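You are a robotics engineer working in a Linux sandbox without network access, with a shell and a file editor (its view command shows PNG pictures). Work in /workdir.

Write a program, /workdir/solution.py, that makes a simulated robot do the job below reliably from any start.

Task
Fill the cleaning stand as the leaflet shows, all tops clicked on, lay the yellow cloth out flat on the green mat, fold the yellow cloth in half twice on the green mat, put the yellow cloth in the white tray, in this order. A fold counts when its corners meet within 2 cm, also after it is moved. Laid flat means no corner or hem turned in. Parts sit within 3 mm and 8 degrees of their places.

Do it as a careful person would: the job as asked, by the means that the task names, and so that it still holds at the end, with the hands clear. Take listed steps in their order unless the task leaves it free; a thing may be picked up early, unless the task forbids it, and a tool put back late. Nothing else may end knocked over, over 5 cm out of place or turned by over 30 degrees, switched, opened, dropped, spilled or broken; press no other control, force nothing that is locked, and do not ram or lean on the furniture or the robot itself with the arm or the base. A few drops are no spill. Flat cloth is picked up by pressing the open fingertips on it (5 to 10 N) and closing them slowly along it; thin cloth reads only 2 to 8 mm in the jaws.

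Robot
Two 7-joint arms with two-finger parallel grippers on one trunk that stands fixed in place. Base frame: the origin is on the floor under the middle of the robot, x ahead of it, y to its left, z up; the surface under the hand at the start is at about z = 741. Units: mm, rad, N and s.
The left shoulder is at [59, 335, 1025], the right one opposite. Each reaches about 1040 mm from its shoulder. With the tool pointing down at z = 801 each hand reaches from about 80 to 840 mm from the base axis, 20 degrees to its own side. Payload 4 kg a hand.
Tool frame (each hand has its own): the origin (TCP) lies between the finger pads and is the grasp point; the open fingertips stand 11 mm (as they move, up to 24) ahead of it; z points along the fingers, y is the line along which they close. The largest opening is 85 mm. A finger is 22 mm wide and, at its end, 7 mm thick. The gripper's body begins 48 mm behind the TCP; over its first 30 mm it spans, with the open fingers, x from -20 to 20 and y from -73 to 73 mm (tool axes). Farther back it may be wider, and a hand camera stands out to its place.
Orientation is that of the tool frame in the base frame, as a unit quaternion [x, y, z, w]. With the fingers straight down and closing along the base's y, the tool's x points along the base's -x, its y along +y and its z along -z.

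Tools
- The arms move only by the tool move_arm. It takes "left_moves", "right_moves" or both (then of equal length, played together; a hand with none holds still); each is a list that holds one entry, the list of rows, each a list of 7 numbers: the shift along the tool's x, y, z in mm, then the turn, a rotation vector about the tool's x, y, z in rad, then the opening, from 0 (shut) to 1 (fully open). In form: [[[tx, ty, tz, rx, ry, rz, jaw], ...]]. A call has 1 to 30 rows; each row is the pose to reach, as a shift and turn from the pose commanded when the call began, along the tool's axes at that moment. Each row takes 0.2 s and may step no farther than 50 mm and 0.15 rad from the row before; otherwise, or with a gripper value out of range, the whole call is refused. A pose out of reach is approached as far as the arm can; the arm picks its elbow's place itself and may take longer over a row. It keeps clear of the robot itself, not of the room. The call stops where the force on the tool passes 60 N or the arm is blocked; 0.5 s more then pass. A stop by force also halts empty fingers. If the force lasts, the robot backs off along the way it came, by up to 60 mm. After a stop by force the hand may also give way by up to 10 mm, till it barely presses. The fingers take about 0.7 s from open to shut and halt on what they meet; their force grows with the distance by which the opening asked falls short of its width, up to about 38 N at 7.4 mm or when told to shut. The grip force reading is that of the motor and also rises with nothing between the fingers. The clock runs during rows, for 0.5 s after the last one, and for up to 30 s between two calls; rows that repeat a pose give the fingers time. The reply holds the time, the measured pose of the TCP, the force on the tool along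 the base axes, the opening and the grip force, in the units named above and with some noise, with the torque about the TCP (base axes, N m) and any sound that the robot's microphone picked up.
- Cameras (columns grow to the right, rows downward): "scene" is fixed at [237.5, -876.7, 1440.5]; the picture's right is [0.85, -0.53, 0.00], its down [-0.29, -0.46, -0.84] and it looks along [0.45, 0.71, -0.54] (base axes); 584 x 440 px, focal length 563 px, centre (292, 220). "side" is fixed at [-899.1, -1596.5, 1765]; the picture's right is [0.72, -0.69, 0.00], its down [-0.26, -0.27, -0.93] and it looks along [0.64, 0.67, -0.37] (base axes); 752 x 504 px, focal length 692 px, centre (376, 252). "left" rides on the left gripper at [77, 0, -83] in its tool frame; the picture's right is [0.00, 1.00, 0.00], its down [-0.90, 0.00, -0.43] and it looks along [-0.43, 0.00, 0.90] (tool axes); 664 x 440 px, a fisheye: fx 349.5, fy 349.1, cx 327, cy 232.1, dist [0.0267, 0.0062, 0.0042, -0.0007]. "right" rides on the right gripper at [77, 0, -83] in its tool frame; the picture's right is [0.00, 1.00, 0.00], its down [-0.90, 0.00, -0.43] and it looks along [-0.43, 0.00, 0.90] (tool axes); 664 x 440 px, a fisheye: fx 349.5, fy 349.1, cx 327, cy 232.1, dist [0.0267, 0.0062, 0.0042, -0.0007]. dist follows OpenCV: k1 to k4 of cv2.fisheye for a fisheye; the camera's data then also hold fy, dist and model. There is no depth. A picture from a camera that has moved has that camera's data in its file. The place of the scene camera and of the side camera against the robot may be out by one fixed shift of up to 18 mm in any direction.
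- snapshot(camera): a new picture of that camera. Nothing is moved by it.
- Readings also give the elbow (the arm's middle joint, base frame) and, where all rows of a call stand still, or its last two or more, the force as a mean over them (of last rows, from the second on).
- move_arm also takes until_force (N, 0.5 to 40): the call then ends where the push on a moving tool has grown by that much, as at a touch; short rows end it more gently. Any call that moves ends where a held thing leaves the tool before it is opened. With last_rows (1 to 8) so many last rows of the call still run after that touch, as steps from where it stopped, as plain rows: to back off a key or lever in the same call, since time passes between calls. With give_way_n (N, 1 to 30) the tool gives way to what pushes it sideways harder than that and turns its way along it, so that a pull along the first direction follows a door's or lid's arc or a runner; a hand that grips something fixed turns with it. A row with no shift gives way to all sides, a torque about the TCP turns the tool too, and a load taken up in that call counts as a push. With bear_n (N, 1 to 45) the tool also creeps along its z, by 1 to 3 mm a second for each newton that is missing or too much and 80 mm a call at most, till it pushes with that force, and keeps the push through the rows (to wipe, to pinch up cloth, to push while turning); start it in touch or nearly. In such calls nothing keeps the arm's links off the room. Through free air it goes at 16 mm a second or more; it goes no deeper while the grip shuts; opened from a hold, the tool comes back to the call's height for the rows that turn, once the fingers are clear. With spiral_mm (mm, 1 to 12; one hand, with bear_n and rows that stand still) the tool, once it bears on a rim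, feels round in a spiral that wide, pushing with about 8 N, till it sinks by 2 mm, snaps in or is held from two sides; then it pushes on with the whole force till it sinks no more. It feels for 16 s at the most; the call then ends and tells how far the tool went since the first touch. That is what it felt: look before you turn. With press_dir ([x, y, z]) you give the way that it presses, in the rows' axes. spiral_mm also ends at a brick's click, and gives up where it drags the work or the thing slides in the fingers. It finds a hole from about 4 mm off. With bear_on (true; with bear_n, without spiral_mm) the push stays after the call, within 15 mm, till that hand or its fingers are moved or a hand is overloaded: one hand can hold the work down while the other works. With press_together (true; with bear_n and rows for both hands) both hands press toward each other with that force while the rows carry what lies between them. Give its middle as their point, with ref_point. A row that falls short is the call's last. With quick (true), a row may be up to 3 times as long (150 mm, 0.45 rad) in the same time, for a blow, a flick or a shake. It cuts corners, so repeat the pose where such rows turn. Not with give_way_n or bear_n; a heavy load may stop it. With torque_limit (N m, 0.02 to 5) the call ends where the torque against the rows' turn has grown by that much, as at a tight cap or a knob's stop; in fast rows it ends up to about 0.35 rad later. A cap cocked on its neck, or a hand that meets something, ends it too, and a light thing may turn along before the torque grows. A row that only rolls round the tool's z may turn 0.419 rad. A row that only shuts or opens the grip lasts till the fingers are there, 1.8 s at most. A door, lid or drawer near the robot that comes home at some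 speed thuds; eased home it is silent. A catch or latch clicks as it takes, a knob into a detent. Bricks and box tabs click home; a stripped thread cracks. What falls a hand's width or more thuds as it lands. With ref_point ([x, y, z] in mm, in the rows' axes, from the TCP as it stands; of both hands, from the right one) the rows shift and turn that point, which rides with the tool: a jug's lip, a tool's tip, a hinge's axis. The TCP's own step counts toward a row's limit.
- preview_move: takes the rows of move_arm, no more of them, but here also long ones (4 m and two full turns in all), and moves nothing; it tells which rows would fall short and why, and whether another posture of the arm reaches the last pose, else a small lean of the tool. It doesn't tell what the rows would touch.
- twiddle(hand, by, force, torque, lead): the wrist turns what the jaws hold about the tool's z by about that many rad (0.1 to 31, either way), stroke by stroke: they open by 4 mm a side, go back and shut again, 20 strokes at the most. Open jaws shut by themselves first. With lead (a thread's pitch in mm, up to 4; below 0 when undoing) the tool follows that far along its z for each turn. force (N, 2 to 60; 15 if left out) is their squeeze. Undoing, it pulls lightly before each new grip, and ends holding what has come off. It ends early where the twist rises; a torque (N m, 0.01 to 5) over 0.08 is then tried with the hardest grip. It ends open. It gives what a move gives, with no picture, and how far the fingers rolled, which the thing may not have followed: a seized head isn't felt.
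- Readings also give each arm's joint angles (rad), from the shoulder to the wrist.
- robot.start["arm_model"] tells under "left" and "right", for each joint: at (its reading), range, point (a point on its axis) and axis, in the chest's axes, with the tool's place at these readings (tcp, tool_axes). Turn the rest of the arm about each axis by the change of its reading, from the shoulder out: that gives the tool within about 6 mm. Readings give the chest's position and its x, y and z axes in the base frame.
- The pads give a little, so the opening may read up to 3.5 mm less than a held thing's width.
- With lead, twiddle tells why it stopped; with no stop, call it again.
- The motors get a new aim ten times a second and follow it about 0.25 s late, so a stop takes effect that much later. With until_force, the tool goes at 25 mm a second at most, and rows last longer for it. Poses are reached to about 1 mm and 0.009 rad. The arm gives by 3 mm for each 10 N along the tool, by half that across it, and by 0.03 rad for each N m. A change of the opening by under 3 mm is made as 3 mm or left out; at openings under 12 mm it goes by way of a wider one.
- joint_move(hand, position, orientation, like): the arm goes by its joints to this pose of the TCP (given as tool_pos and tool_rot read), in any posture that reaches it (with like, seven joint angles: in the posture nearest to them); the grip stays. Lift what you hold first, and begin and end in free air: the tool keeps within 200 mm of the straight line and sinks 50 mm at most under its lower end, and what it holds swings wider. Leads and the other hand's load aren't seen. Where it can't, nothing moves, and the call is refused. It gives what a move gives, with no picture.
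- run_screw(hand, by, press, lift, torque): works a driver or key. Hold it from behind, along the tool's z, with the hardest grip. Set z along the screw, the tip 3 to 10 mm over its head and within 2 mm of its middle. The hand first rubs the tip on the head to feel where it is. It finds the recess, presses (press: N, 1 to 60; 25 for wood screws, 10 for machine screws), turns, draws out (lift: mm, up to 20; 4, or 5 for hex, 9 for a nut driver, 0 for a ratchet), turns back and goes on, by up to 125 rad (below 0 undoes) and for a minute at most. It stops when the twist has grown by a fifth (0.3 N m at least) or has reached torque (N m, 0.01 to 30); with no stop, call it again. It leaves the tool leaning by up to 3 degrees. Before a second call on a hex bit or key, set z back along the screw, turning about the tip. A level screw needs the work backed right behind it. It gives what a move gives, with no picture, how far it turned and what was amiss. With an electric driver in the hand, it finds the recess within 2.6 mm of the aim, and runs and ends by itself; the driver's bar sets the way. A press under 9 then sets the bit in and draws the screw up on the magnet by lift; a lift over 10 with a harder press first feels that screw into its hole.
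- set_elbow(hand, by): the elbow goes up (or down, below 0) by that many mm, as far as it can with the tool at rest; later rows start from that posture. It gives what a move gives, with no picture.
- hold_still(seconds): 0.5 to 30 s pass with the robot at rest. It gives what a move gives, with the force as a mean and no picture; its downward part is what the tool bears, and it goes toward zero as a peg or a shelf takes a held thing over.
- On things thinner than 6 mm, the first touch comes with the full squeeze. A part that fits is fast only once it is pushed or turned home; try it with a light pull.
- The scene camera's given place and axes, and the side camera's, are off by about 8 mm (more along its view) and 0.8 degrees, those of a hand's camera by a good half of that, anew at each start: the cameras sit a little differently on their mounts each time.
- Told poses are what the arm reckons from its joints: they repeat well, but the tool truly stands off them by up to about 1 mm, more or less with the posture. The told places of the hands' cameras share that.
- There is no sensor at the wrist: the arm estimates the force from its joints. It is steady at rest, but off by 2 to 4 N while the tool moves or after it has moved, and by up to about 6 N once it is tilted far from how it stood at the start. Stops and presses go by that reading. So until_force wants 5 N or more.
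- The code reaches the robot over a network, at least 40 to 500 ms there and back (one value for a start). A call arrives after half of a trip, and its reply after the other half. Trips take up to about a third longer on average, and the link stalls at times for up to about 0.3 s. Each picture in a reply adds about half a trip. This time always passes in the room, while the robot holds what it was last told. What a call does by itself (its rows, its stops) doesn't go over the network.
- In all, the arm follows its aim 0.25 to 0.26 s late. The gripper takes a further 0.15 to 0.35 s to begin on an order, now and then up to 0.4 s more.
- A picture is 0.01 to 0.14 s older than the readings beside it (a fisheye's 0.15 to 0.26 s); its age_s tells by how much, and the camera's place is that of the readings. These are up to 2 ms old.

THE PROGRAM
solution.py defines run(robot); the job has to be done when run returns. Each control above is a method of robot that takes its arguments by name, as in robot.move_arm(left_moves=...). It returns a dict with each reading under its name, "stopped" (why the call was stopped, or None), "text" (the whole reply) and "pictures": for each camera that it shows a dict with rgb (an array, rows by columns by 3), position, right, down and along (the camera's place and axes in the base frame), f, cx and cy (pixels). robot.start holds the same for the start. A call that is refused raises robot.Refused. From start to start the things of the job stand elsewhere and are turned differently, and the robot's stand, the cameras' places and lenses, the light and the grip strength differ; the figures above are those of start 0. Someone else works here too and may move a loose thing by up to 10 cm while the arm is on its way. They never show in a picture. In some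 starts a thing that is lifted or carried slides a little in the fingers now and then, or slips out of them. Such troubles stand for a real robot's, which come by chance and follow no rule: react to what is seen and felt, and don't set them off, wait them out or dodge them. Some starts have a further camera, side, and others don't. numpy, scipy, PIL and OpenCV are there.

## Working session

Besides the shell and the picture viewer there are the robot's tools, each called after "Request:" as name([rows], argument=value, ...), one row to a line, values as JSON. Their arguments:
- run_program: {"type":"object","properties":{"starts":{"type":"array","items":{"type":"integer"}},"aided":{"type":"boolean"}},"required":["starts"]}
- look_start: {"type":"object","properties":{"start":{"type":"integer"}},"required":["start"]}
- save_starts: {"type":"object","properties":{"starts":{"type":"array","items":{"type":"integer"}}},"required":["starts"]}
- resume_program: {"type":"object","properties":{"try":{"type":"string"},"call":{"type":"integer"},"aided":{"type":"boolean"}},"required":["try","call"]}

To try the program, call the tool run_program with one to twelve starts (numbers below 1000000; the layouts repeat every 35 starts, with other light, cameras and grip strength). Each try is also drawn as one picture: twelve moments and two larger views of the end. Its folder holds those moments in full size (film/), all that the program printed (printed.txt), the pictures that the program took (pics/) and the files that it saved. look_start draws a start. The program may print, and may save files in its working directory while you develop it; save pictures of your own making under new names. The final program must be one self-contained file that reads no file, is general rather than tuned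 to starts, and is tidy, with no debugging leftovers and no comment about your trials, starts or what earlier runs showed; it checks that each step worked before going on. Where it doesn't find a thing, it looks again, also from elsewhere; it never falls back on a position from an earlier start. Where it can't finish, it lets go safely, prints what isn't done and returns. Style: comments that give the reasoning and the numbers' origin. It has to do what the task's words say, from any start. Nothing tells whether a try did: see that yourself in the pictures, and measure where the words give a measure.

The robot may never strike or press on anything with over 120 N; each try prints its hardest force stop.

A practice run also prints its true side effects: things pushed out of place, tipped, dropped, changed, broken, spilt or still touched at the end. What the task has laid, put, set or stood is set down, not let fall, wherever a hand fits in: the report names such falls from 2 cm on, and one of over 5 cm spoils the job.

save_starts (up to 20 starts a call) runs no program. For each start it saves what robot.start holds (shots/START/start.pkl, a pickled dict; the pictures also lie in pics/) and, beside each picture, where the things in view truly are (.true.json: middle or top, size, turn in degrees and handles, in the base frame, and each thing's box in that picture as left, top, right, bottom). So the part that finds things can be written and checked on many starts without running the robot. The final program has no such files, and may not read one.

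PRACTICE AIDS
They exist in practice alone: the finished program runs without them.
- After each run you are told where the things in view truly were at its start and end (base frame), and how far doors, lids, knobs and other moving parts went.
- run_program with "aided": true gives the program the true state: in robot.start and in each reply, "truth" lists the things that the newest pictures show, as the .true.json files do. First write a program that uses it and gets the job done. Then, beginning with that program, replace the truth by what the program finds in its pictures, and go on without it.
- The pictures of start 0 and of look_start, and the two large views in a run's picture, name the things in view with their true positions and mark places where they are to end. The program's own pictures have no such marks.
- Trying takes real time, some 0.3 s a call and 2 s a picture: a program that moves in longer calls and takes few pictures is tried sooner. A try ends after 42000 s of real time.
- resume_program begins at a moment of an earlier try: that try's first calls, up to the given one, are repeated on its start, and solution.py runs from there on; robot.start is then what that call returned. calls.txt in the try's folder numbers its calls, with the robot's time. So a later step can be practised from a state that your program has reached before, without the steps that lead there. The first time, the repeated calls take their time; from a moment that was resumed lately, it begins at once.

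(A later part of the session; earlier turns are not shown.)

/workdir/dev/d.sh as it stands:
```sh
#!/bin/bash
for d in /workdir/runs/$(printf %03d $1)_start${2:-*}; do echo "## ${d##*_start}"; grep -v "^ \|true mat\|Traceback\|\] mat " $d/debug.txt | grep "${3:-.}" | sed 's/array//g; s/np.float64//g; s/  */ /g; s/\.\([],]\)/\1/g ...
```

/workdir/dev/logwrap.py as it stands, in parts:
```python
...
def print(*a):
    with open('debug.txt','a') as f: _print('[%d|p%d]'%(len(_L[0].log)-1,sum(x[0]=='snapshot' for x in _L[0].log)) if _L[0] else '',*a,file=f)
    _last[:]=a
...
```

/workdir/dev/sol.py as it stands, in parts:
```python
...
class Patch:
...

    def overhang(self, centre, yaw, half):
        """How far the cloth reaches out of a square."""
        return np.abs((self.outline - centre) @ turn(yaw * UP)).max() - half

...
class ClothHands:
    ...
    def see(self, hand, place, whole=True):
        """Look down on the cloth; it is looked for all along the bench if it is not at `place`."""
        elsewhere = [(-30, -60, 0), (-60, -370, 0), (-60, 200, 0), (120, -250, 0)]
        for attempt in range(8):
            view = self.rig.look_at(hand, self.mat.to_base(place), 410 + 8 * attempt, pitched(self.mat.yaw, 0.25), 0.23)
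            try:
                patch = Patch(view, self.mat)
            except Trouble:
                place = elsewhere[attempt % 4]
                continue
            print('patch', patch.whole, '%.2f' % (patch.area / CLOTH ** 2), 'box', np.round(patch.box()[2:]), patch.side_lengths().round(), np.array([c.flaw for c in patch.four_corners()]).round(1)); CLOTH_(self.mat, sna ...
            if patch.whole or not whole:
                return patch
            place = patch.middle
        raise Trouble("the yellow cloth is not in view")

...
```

```bash
cd /workdir; cat > dev/cs.py <<'E'
import sys,glob,re
# cs.py RUN : one-line story of the cloth stage
for d in sorted(glob.glob('/workdir/runs/%03d_start*'%int(sys.argv[1])),key=lambda d:int(d.split('start')[1])):
    o=[]
    for l in open(d+'/debug.txt'):
        m=re.match(r'\[(\d+)\|p(\d+)\] (.*)',l)
        if not m:
            if 'Error' in l or 'Trouble:' in l: o.append('EXC '+l.strip()[-60:])
            continue
        p,t=int(m[2])-1,m[3].replace('np.float64',''); w=t.split()
        if w[0]=='=====': o.append('|')
        elif w[0]=='patch': o.append('%s#%d'%(w[2][1:] if w[2][0]=='0' else w[2],p))
        elif w[0]=='shut': o.append(w[1][0]+w[-1])
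        elif w[0]=='pinched': o.append('P'+'/'.join(re.findall(r"', ([\d.]+),",t)))
        elif w[0]=='edge': o.append('E'+w[3])
        elif w[0]=='DEPTH': o.append('d'+w[1])
        elif w[0]=='overhang': o.append('oh%.0f'%float(w[1]))
        elif w[0] in('FLAT','DONE'): o.append(w[0])
        elif w[0]=='TROUBLE': o.append('!('+t[8:][-38:]+')')
    print(d.split('start')[1]+':',' '.join(o))
E
python3 dev/cs.py 31
```

```text
1: | .26#14 r2.3 l2.0 .53#25 P2.3 .56#29 P5.9 .29#33 P5.6 .22#37 | .25#38 r2.0 l2.0 .46#48 P2.3 .60#52 !(a hand stays 37 mm short of its aim) | .63#53 r0.0 r2.3 l2.0 .50#65 P2.3 .48#69 P2.0 .35#73 P2.6 .20#77 | .22#78 r1.7 l2.0 .43#90 P4.3 .28#94 P5.0 .20#98 P2.3 .27#102 | .31#103 r1.7 l2.0 .46#113 P2.3 .78#117 | .80#118 P7.9/2.3 | .92#126 .92#127 P2.3/2.3 | .74#133 P9.2/8.2 | .95#141 .95#142 P2.3/2.3 | .91#150 P2.3/2.3 | .75#156 P6.9/2.3
2: | .28#14 r8.4 l2.0 .45#26 P2.0 .92#30 | .93#31 P2.3/3.5 | .98#39 FLAT P2.3/2.3 | .51#47 d50 E6.7 | .26#52 oh511 E4.9 | .25#61 oh9 !(the cloth is out of reach) | .25#64 oh7 !(the cloth is out of reach) | .25#67 oh7 !(the cloth is out of reach) | .25#70 oh7 !(the cloth is out of reach) | .25#73 oh7 !(the cloth is out of reach) | .25#76 oh7 !(the cloth is out of reach)
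3: | .25#14 r2.4 l2.0 .47#25 P2.0 .84#29 | .97#30 P2.4/2.4 | .99#38 FLAT P2.4/2.4 | .51#46 d30 E8.0 | .27#51 oh381 E4.3 | .26#60 oh-15 DONE
5: | .23#14 r2.4 l1.9 .49#26 P4.8 .40#30 P3.2 .22#34 P4.0 .27#38 | .33#39 r0.0 r1.6 l1.9 .43#53 P1.9 .70#57 | .75#58 P2.4/6.4 | .89#66 .89#67 P2.4/2.4 | .74#73 P2.4/2.4 | .98#81 .99#82 FLAT P2.4/2.4 | .51#90 d40 E3.2 !(eft elbow would come too near the wall) EXC n_path>.Trouble: the left elbow would come too near the wall EXC n_path>.Trouble: the left elbow would come too near the wall
10: | .23#14 r2.0 l2.0 .43#24 P2.0 .64#28 !(a hand stays 37 mm short of its aim) | .67#29 r0.0 r2.0 l2.0 .40#43 P2.0 .54#47 P2.3 .33#51 P2.0 .25#55 | .27#56 r2.0 l7.9 .41#66 P2.3 .73#70 | .80#71 P2.3/2.3 | .88#79 P2.9/4.0 | .80#87 P2.9/4.0 | .68#93 P2.3/2.9 | .90#101 P2.3/2.9 | .92#109 P2.3/2.3 | .66#115 P2.0/2.3 | .89#123 P0.7/7.6
11: | .23#14 r2.5 l2.1 .47#25 P2.5 .83#29 | .97#30 P2.5/3.2 | .99#38 FLAT P2.5/2.5 | .51#46 d30 E2.9 | .30#51 r0.0 r0.0 r1.5 l3.2 .20#68 P2.5 .22#72 P4.4 .22#76 P3.6 .31#80 | .35#81 r2.9 l1.5 .30#94 P2.5 .23#98 P4.4 .26#102 P9.1 .26#106 | .31#107 r2.1 !(commanded pose is now the measured one) | .16#113 .19#114 r3.2 l2.1 .43#126 P2.9 .75#130 | .77#131 P2.5/2.9 | .91#139 P2.5/4.0 | .91#147 P2.5/3.2
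17: | .29#14 r2.1 l2.1 .45#24 P2.1 .91#28 | .92#29 P2.3/5.2 | .97#37 P3.6/2.3 | .74#43 P2.3/3.1 | .99#51 FLAT P2.3/2.3 | .50#59 d30 E2.1 | .31#64 r0.0 r0.0 r2.9 l3.1 .21#81 P3.1 .20#85 P6.0 .16#89 P0.5 !(commanded pose is now the measured one) | .24#92 r7.5 l2.9 !(commanded pose is now the measured one) | .18#101 r2.9 l3.6 .22#114 P2.1 .27#118 P7.3 .23#122 P3.6 .25#126 | .29#127 r2.3 l2.1 .42#137 P2.1 .39#141 P2.9 .29#145 P1.3 .30#149 | .33#150 r2.1 l2.1 .51#161 P2.9 .61#165 P6.0 .35#169 P2.3 .35#173
21: | .23#14 r2.8 l2.0 .24#26 P7.2 .29#30 P3.2 .74#34 | .75#35 P8.8/2.4 | .98#43 FLAT P2.4/2.4 | .50#51 d50 E3.2 !(eft elbow would come too near the wall) EXC n_path>.Trouble: the left elbow would come too near the wall EXC n_path>.Trouble: the left elbow would come too near the wall
24: | .29#14 r1.1 l1.9 .47#24 P3.4 .37#28 P3.4 .26#32 P2.3 .25#36 | .27#37 r1.9 l1.9 .52#48 P2.3 .68#52 !(a hand stays 45 mm short of its aim) | .69#53 P8.0/2.7 | .98#61 FLAT P2.3/2.3 | .51#69 d50 E3.4 !(eft elbow would come too near the wall) EXC n_path>.Trouble: the left elbow would come too near the wall EXC n_path>.Trouble: the left elbow would come too near the wall
25: | .27#14 r2.3 l2.0 .46#24 P3.2 .35#28 P3.2 .24#32 P4.9 .20#36 | .23#37 r2.0 l2.0 .44#48 P2.3 .59#52 !(a hand stays 23 mm short of its aim) | .62#53 r3.2 l2.0 .32#66 P2.3 .66#70 !(a hand stays 40 mm short of its aim) | .69#71 P2.9/2.9 | .91#79 P2.9/2.9 | .86#87 P8.4/3.2 | .67#93 P7.5/6.4 | .90#101 P8.1/7.2 | .71#107 P2.3/2.3 | .95#115 P2.3/2.3 | .95#123 P2.3/2.9
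```

```bash
cd /workdir; wc -l dev/src/*
```

```text
    78 dev/src/00_head.py
    38 dev/src/05_gripper.py
   106 dev/src/10_cam.py
   265 dev/src/20_arm.py
   128 dev/src/30_mat.py
   116 dev/src/40_partmodel.py
   165 dev/src/45_partsight.py
    71 dev/src/50_stand.py
   128 dev/src/55_bench.py
   350 dev/src/60_fitter.py
   178 dev/src/70_clothsight.py
   239 dev/src/75_clothhands.py
   220 dev/src/80_folder.py
    29 dev/src/90_main.py
  2111 total
```

```bash
cd /workdir; cat dev/src/70_clothsight.py dev/src/75_clothhands.py
```

```text
# ---------------------------------------------------------------- seeing the cloth

CLOTH = 297.0  # its side when it lies relaxed; it can be pushed together by some per cent
TRAY, TRAY_RIM = 212.0, 23.0  # the side of the tray's rim, and its height over the mat


def yellowness(view):
    """From -1 to 1, and 0 half way across the cloth's edge."""
    red, green_part, blue = cv2.split(cv2.GaussianBlur(view.colour, (0, 0), 0.7))
    return np.clip(4 * ((np.minimum(red, green_part) - blue) / (green_part + 0.03) - 0.31), -1, 1)


def across(direction):
    return np.cross(UP, direction)


def line_through(points):
    """The best straight line: a point, its direction from first to last, and the worst miss."""
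    middle = points.mean(axis=0)
    direction = np.linalg.svd(points - middle, full_matrices=False)[2][0]
    direction *= np.sign(direction @ (points[-1] - points[0]))
    return middle, direction, np.abs((points - middle) @ across(direction)).max()


def hanging_tip(views, mat, top, depth=130):
    """The lowest 30 mm of the cloth that hangs from `top`, as those points (mat's axes) within
    `depth` of it along y that every view shows yellow, or all but one in which a finger hides them."""
    points = at_height(top, 0) + np.mgrid[-130:131:3, -depth:depth + 1:3, 50:int(top[2]) - 130:2].reshape(3, -1).T
    hidden = np.zeros(len(points))
    for view in views:
        pixels = np.rint(view.project(mat.to_base(points))).astype(int)
        inside = view.inside(pixels)
        columns, rows = pixels[inside].T
        fingers = view.own_fingers()
        yellow = ndimage.binary_dilation(yellowness(view) > -0.25, iterations=2)  # edge on, the tip is very thin
        cloth = np.any([fingers, *blobs(yellow | fingers, 2000)], axis=0)
        hidden = hidden[inside] + fingers[rows, columns]
        keep = cloth[rows, columns] & (hidden < len(views) / 2)
        points, hidden = points[inside][keep], hidden[keep]
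    if len(points) < 30:
        raise Trouble("the cloth does not hang from the hand")
    lowest = points[np.argmin(points[:, 2] + 10 * hidden)]
    return points[(np.abs(points - lowest) <= [40, 40, 30]).all(axis=1)]


def search_tray(views, mat):
    """The middle of the tray and the yaw of its sides (mat's axes), from its rim: a thin bright square."""
    pitch = 1.5
    x, y = np.meshgrid(np.arange(-100, 520, pitch), np.arange(-600, -30, pitch))
    grid = np.dstack([x, y, np.full_like(x, TRAY_RIM)])
    ridges = [cv2.morphologyEx(np.log(view.value + 0.05), cv2.MORPH_TOPHAT, disc(3)) for view in views]
    ridge = seen_from_above(views, [np.minimum(own / 0.08, 1) for own in ridges],
                            [view.own_fingers() for view in views], mat.to_base(grid))
    best = (0.0, None, None)
    for yaw in np.arange(-np.pi / 4, np.pi / 4, 0.02):
        corners = 110 + ring(TRAY / np.sqrt(2) / pitch, 4) @ turn(UP * (yaw + np.pi / 4)).T
        square = cv2.polylines(np.zeros((221, 221), np.float32), [np.rint(corners[:, :2]).astype(np.int32)], True, 1.0)
        match = cv2.filter2D(ridge, -1, square / square.sum(), borderType=cv2.BORDER_CONSTANT)
        if match.max() > best[0]:
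            best = (match.max(), at_height(grid.reshape(-1, 3)[np.argmax(match)], 0), yaw)
    print('tray', best, mat.to_base(best[1]), np.degrees(best[2] + mat.yaw)) #DEV
    if best[0] < 0.4:
        raise Trouble("the white tray is not in view")
    return best[1:]


class Corner:
    """Where two stretches of an outline meet; both run away from there in steps of 1 mm."""

    def __init__(self, stretches):
        (a, first, bend_a), (b, second, bend_b) = (line_through(own[8:48]) for own in stretches)
        self.edges, self.inward = (first, second), unit(first + second)
        self.angle = wrap(bearing(second) - bearing(first))
        self.point = a + first * ((b - a) @ across(second)) / min(first @ across(second), -0.3)
        self.tip = stretches[0][0]
        # Below 1 for a corner of the cloth that lies open: square, sharp, and with straight edges.
        self.flaw = max(abs(self.angle - np.pi / 2) / 0.3, norm(self.point - self.tip) / 6, bend_a / 3, bend_b / 3)


class Patch:
    """The cloth as one view from above shows it, in the mat's axes."""

    def __init__(self, view, mat):
        x, y = np.meshgrid(np.arange(BENCH_FRONT - 60, 460), np.arange(-680, BENCH_LEFT))
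        self.view, self.mat, self.grid = view, mat, np.dstack([x, y, np.zeros_like(x)])
        yellow, known = self.yellow_in(view)
        if not (found := blobs(yellow, 4000)):
            raise Trouble("the yellow cloth is not in view")
        self.mask = ndimage.binary_fill_holes(found[0])
        self.whole = known[ndimage.binary_dilation(self.mask, iterations=3)].all()
        self.points = self.grid[self.mask]
        self.area, self.middle = len(self.points), self.points.mean(axis=0)
        # The outline runs anticlockwise in even steps of 1 mm.
        rim = ndimage.gaussian_filter1d(outline(self.mask)[::-1], 1.0, axis=0, mode="wrap") + self.grid[0, 0, :2]
        walked = np.cumsum(np.linalg.norm(rim - np.roll(rim, 1, axis=0), axis=1))
        steps = np.arange(walked[-1])
        self.outline = np.column_stack([*(np.interp(steps, walked, axis) for axis in rim.T), 0 * steps])
        self.corners = sorted(map(self.corner_at, self.bends()), key=lambda corner: corner.flaw)

    def yellow_in(self, view):
        """Which points of the grid are yellow in that view, and which it shows at all.
        The sheen on a ridge is pale, so thin slits are closed."""
        pixels = view.project(self.mat.to_base(self.grid + 1.5 * UP))
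        known = view.inside(pixels) & (sample(view.own_fingers().astype(np.float32), pixels) < 0.5)
        yellow = known & (sample(yellowness(view), pixels) > 0)
        return cv2.morphologyEx(yellow.astype(np.uint8), cv2.MORPH_CLOSE, disc(4)) > 0, known

    def still_there(self, view, point, radius):
        """Whether a close view shows the outline round that point where it was, within some 10 mm."""
        yellow, known = self.yellow_in(view)
        known &= np.linalg.norm(self.grid - point, axis=2) < radius
        rim = self.mask & ~ndimage.binary_erosion(self.mask)
        print('still', np.sum(known & (yellow != self.mask)) / max(np.sum(known & rim), 1), np.sum(known & rim)) #DEV
        return np.sum(known & (yellow != self.mask)) <= 10 * np.sum(known & rim)

    def bends(self):
        """The steps at which the outline turns left sharply."""
        ahead, behind = np.roll(self.outline, -12, axis=0) - self.outline, self.outline - np.roll(self.outline, 12, axis=0)
        turning = np.arctan2(np.cross(behind, ahead)[:, 2], np.sum(behind * ahead, axis=1))
        return np.flatnonzero((turning > 0.6) & (turning == ndimage.maximum_filter1d(turning, 31, mode="wrap")))

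    def corner_at(self, step):
        reach = np.arange(min(int(CLOTH), len(self.outline) // 2))
        return Corner([self.outline[(step + way * reach) % len(self.outline)] for way in (1, -1)])

    def farthest(self, direction):
        """The corner, good or bad, that lies farthest that way."""
        return max(self.corners or [self.corner_at(np.argmax(self.outline @ direction))],
                   key=lambda corner: corner.tip @ direction)

    def inward(self, point, radius=45):
        return unit(self.points[np.linalg.norm(self.points - point, axis=1) < radius].mean(axis=0) - point)

    def next_corner(self, held):
        """Of the corners on the robot's side, the outermost as seen from the held one at the left.
        No cloth lies beyond the line between the two, where it would stay draped over it."""
        far = [corner for corner in self.corners if norm(corner.tip - at_height(held, 0)) > 130]
        return min(far or [self.farthest(-LEFT)], key=lambda corner: bearing(across(corner.tip - held)))

    def creases(self):
        """The area of narrow shadows well inside the outline; smooth cloth has none."""
        light = sample(np.log(self.view.value + 0.05), self.view.project(self.mat.to_base(self.grid)))
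        shadow = cv2.morphologyEx(cv2.GaussianBlur(light, (0, 0), 1.5), cv2.MORPH_BLACKHAT, disc(7))
        return np.sum((shadow > 0.08) & (ndimage.distance_transform_edt(self.mask) > 20))

    def is_folded(self, times):
        """Whether this is the cloth folded in half so many times. Edges that miss each other by
        20 mm add 10 mm to the length, and the fold's bulge adds about 4 more."""
        _, _, *size = self.box()
        flaw = max(corner.flaw for corner in self.four_corners())
        if times == 0:
            return flaw < 1 and self.side_lengths().min() > 0.96 * CLOTH and self.area > 0.95 * CLOTH ** 2
        excess = np.sort(size) - [CLOTH / 2, CLOTH / times]
        print('folded?', times, excess, self.area / np.prod(size), self.creases(), flaw) #DEV
        return -8 < excess.min() and excess.max() < 15 and self.area > 0.9 * np.prod(size) and self.creases() < 200

    def overhang(self, centre, yaw, half):
        """How far the cloth reaches out of a square."""
        return np.abs((self.outline - centre) @ turn(yaw * UP)).max() - half

    def box(self):
        """The least rectangle round the cloth: its middle, the direction of the axis that
        points most nearly at the robot, and its length that way and across."""
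        (x, y), _, degrees = cv2.minAreaRect(self.outline[:, :2].astype(np.float32))
        way = -heading(wrap(4 * np.radians(degrees)) / 4)
        return np.array([x, y, 0.0]), way, np.ptp(self.outline @ way), np.ptp(self.outline @ across(way))

    def four_corners(self):
        """Of a roughly rectangular cloth, anticlockwise from the near left one."""
        way = self.box()[1]
        return [self.farthest(heading(bearing(way) + (k - 0.5) * np.pi / 2)) for k in range(4)]

    def side_lengths(self):
        """The near, right, far and left side."""
        points = np.array([corner.point for corner in self.four_corners()])
        return np.linalg.norm(np.roll(points, -1, axis=0) - points, axis=1)


# ---------------------------------------------------------------- handling cloth

SIDES = {"left": 1, "right": -1}
AHEAD, LEFT = heading(0), heading(np.pi / 2)
SIDEWAYS = 1.35  # the pitch of a hand that reaches for hanging cloth
THINNEST = 0.5  # each layer between the pads reads a good 1 mm
PINCH = 50.0  # the fingers gather this much cloth; less gives no fold that they can hold


def park(rig, hand):
    rig.jaws[hand] = FULL_OPENING
    rig.swing_to(hand, [300, 300, 1030] if hand == "left" else [400, -450, 1030], tool_rot(0))


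class ClothHands:
    """Pinches, carries and lays cloth. Places are those of the shut fingertips, and
    they and all yaws are in the mat's axes."""

    def __init__(self, rig, mat):
        self.rig, self.mat = rig, mat
        self.holding = set()

    def pose(self, tips, rot):
        """The tool's pose with the fingertips' lowest edge at the height of `tips`."""
        return self.mat.to_base(tips) - tip_ahead(0) * rot[:, 2] + UP * (10 * abs(rot[2, 0]) + 7 * abs(rot[2, 1])), rot

    def tips(self, hand):
        pos, rot = self.rig.pose(hand)
        return (pos - self.pose(np.zeros(3), rot)[0]) @ self.mat.rot

    def yaw(self, hand):
        return yaw_and_lean(self.rig.rot(hand))[0] - self.mat.yaw

    def reaching(self, hand, tips, rot):
        """That pose, with the fingers tipped away from the shoulder as far as the reach demands."""
        arm = self.rig.arms[hand]
        axis = np.cross(heading(arm.outward(self.mat.to_base(tips))), UP)
        for lean in np.arange(0, 1.2, 0.02):
            pose = self.pose(tips, turn(axis * lean) @ rot)
            if arm.spare_reach(*pose) > 10 + min(tips[2] / 10, 20):
                break
        return pose

    def pinch_pose(self, hand, middle, yaws):
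        """A pose with both fingertips on the cloth, at the first of these yaws that will do.
        For more reach the hand may only tip about the line along which it closes."""
        for tip, yaw in itertools.product((0, -0.1, 0.1, -0.2, 0.2, -0.3, 0.3, -0.45, 0.45), yaws):
            pos, rot = self.pose(middle, pitched(self.mat.yaw + yaw, tip))
            if all(self.rig.can_work_at(hand, pos + height * UP, rot) for height in (0, 70)):
                return pos, rot
        raise Trouble("the cloth is out of reach")

    def see(self, hand, place, whole=True):
        """Look down on the cloth; it is looked for all along the bench if it is not at `place`."""
        elsewhere = [(-30, -60, 0), (-60, -370, 0), (-60, 200, 0), (120, -250, 0)]
        for attempt in range(8):
            view = self.rig.look_at(hand, self.mat.to_base(place), 410 + 8 * attempt, pitched(self.mat.yaw, 0.25), 0.23)
            try:
                patch = Patch(view, self.mat)
            except Trouble:
                place = elsewhere[attempt % 4]
                continue
            print('patch', patch.whole, '%.2f' % (patch.area / CLOTH ** 2), 'box', np.round(patch.box()[2:]), patch.side_lengths().round(), np.array([c.flaw for c in patch.four_corners()]).round(1)); CLOTH_(self.mat, snap=False) #DEV
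            if patch.whole or not whole:
                return patch
            place = patch.middle
        raise Trouble("the yellow cloth is not in view")

    def approach(self, patch, poses, seen_within, opening=PINCH):
        """Bring open hands over their poses, and see that the cloth has not been moved meanwhile."""
        rig = self.rig
        for hand, (pos, rot) in poses.items():
            rig.jaws[hand] = opening
            rig.swing_to(hand, pos + 170 * UP + 40 * rot[:, 0], rot)
        rig.travel({hand: [(pos + 70 * UP, rot)] for hand, (pos, rot) in poses.items()})
        if not all(patch.still_there(rig.look(hand), at_height(self.tips(hand), 0), seen_within) for hand in poses):
            raise Trouble("the cloth is no longer where it was")

    def touch(self, hand, pos, rot):
        self.rig.go(hand, pos + 30 * UP, rot)
        self.rig.feel(hand, pos - 24 * UP, rot, stride=5)
        print('felt', hand, self.tips(hand), 'pitch %.2f' % rot[2, 0]) #DEV

    def pinch(self, patch, poses, seen_within=190):
        """Press the open fingertips on the cloth and close them slowly along it.
        Of layers that lie flat on each other, this takes the top one alone."""
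        rig = self.rig
        self.approach(patch, poses, seen_within)
        for hand, pose in poses.items():
            self.touch(hand, *pose)
        rig.fingers(poses, [PINCH, PINCH, *np.linspace(PINCH, 0, 15), 0, 0, 0], bear_n=7)
        print('pinched', *[(hand, rig.opening(hand), self.tips(hand)[2].round(1)) for hand in poses]); [rig.look(hand) for hand in poses] #DEV
        self.holding |= set(poses)
        self.check_hold()

    def pinch_edge(self, patch, hand, edge, inward, depth, layers, force=7):
        """A pinch that takes all layers: one finger pins them down `depth` inside their edge,
        and the other, lower by their thickness, sweeps in along the mat."""
        opening, way = depth + 11, self.mat.rot @ inward
        pos, rot = self.pinch_pose(hand, edge + (depth - opening / 2) * inward, [bearing(inward) - np.pi / 2])
        rolled = turn(np.cross(way, UP) * 1.05 * layers / opening) @ rot
        pose = pos + tip_ahead(opening) * (rot - rolled)[:, 2], rolled
        self.approach(patch, {hand: pose}, 150, opening)
        self.touch(hand, *pose)
        self.rig.send({hand: [((opening - jaw) / 2 * way @ self.rig.rot(hand), np.zeros(3), jaw)
                              for jaw in (opening, opening, *np.linspace(opening, 0, 15), 0, 0, 0)]}, bear_n=force)
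        print('edge pinched', hand, self.rig.opening(hand), self.tips(hand)); self.rig.look(hand); CLOTH_(self.mat, snap=False) #DEV
        self.holding.add(hand)
        self.check_hold()

    def shut_on(self, hand):
        """Close the fingers without pressing on anything; tells whether they caught cloth."""
        jaw = self.rig.jaws[hand]
        self.rig.fingers([hand], [*np.linspace(jaw, 0, 8), 0, 0, 0])
        print('shut', hand, self.tips(hand), self.rig.opening(hand)); self.rig.look(hand) #DEV
        if self.rig.opening(hand) > THINNEST:
            self.holding.add(hand)
        else:
            self.rig.fingers([hand], [jaw])
        return hand in self.holding

    def take_lowest_corner(self):
        """The left hand takes what hangs lowest from the right one: that can only be a corner.
        It comes from the side with its camera underneath, which looks level at a pitch of 1.1."""
        rig, top, widths = self.rig, self.tips("right"), {}
        rig.jaws["left"] = FULL_OPENING
        rig.swing_to("left", self.mat.to_base(at_height(top, 230) + 190 * LEFT), pitched(self.mat.yaw + np.pi / 2, -1.1))
        # The corner has to hang edge on, or the fingers would only push it away.
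        for yaw in (-1.6, -0.9, -0.2, 0.5):
            self.carry({"right": [(top, yaw, 0)] * 3})
            widths[yaw] = np.ptp(hanging_tip([rig.look("left")], self.mat, top, depth=0)[:, 0])
            if widths[yaw] < 42:
                break
        self.carry({"right": [(top, min(widths, key=widths.get), 0)]})
        height, views = hanging_tip([rig.look("left")], self.mat, top, depth=0)[:, 2].min(), []
        for x, y in ((-110, 150), (90, 150), (0, 130)):
            rig.go("left", self.mat.to_base(at_height(top, height + 50) + [x, y, 0]), within=10)
            views.append(rig.look("left"))
        tip = hanging_tip(views, self.mat, top)
        grip = at_height(tip.mean(axis=0), max(tip[:, 2].min() + 26, 105))  # the camera stays off the bench
        print('lowest', widths, height, grip); CLOTH_(self.mat, 'hanging', False) #DEV
        rot = pitched(self.mat.yaw + np.pi / 2, -SIDEWAYS)
        pos = self.mat.to_base(grip) - 5 * rot[:, 2]
        rig.jaws["left"] = 70
        rig.travel({"left": [(pos + 90 * self.mat.rot @ LEFT, rot), (pos, rot)]}, stride=15)
        if not self.shut_on("left"):
            rig.go("left", pos + 140 * self.mat.rot @ LEFT, within=10)
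        return "left" in self.holding

    def check_hold(self):
        if any(self.rig.opening(hand) < THINNEST for hand in self.holding):
            raise Trouble("the cloth is not in the fingers")

    def carry(self, paths, stride=30):
        """Move the hands together, each through its list of (tips, yaw, pitch)."""
        self.rig.travel({hand: [self.reaching(hand, tips, pitched(self.mat.yaw + yaw, pitch)) for tips, yaw, pitch in path]
                         for hand, path in paths.items()}, within=8, stride=stride)
        self.check_hold()

    def grips(self):
        """The middle between the hands that hold, half their distance, and the yaw that they face."""
        left, right = (self.tips(hand if hand in self.holding else min(self.holding)) for hand in HANDS)
        return (left + right) / 2, norm(left - right) / 2, bearing(across(right - left))

    def carry_abreast(self, path, half, stride=30):
        """Both hands, back to back and 2 * half apart, take their middle through a list of (place, yaw)."""
        self.carry({hand: [(place + side * half * across(heading(yaw)), yaw + side * np.pi / 2, 0) for place, yaw in path]
                    for hand, side in SIDES.items()}, stride)

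    def widen(self, half):
        """Draw the hands apart till they are 2 * half apart, or the cloth is taut."""
        _, apart, yaw = self.grips()

        def routes(run):
            return {hand: [(self.rig.pos(hand) + side * run * across(heading(self.mat.yaw + yaw)), self.rig.rot(hand))]
                    for hand, side in SIDES.items()}

        if half > apart + 3 and self.rig.play(routes(half - apart), stride=3, until_force=7):
            self.rig.travel(routes(-6), within=8)
        print('widen', half, apart, self.grips()[1]) #DEV
        self.check_hold()

    def release(self, hands, opening=45):
        self.holding -= set(hands)
        self.rig.fingers(hands, [15, opening, opening])
        self.lift(hands)

    def lift(self, hands):
        """Draw the fingers back along themselves, then rise clear of all that stands on the bench."""
        routes = {}
        for hand in hands:
            pos, rot = self.rig.pose(hand)
            pos = pos - 45 * rot[:, 2]
            routes[hand] = [(self.rig.arms[hand].within_reach(own, rot), rot)
                            for own in (pos, at_height(pos, max(pos[2], self.mat.centre[2] + 195)))]
        self.rig.travel(routes, within=15, stride=30)

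    def slide(self, ways, moves, **options):
        """Move hands from where they are, each along its way, through (run, rise, opening)."""
        self.holding = set()
        self.rig.send({hand: [((run * self.mat.rot @ way + rise * UP) @ self.rig.rot(hand), np.zeros(3), jaw)
                              for run, rise, jaw in moves] for hand, way in ways.items()}, **options)
        print('slid', *[(self.tips(h).round(), self.rig.force(h)) for h in ways], self.rig.state['stopped']); [self.rig.look(hand) for hand in ways] #DEV
        self.lift(ways)

    def let_go(self):
        """After a mishap: set the cloth down if a hand still has it, and get both hands clear."""
        rig = self.rig
        keepers = [hand for hand in HANDS if rig.jaws[hand] == 0 and rig.opening(hand) > THINNEST
                   and self.tips(hand)[2] > 70][-1:]
        self.holding = set()
        for hand in sorted(HANDS, key=keepers.count):
            if hand in keepers:
                spot = np.array([-90, 60 * SIDES[hand] - 60, 0])
                self.carry({hand: [(at_height(spot, z), SIDES[hand], 0) for z in (max(self.tips(hand)[2], 200), 50)]})
            self.release([hand])
            park(rig, hand)


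def laying_path(end, way, hang, drag):
    """Places through which cloth that hangs that far down is laid out behind the hands.
    The start is shallow, so that the hem is dragged out by `drag` mm rather than tucked under."""
    start = at_height(end - way * (hang - end[2] + drag), hang + 15)
    return [start + 40 * UP, start, start + way * (drag + 50) - 60 * UP, end]



def towing_path(start, way, end, last_way):
    """Places and directions for a hand that tows the folded cloth by a corner. It follows like a
    trailer with its axle 160 mm behind the hand, so it is the axle that gets a smooth (Bezier) curve."""
    first, last = at_height(start, 0) - 160 * way, end - (160 + 90) * last_way
    reach, share = 0.36 * norm(last - first), np.linspace(0, 1, 11)[1:, None]
    points = np.array([first, first + reach * way, last - reach * last_way, last])[:, None]
    while len(points) > 2:
        points = (1 - share) * points[:-1] + share * points[1:]
    ways = unit(points[1] - points[0])
    return [*zip((1 - share) * points[0] + share * points[1] + 160 * ways, ways),
            *((end - run * last_way, last_way) for run in (45, 0))]
```

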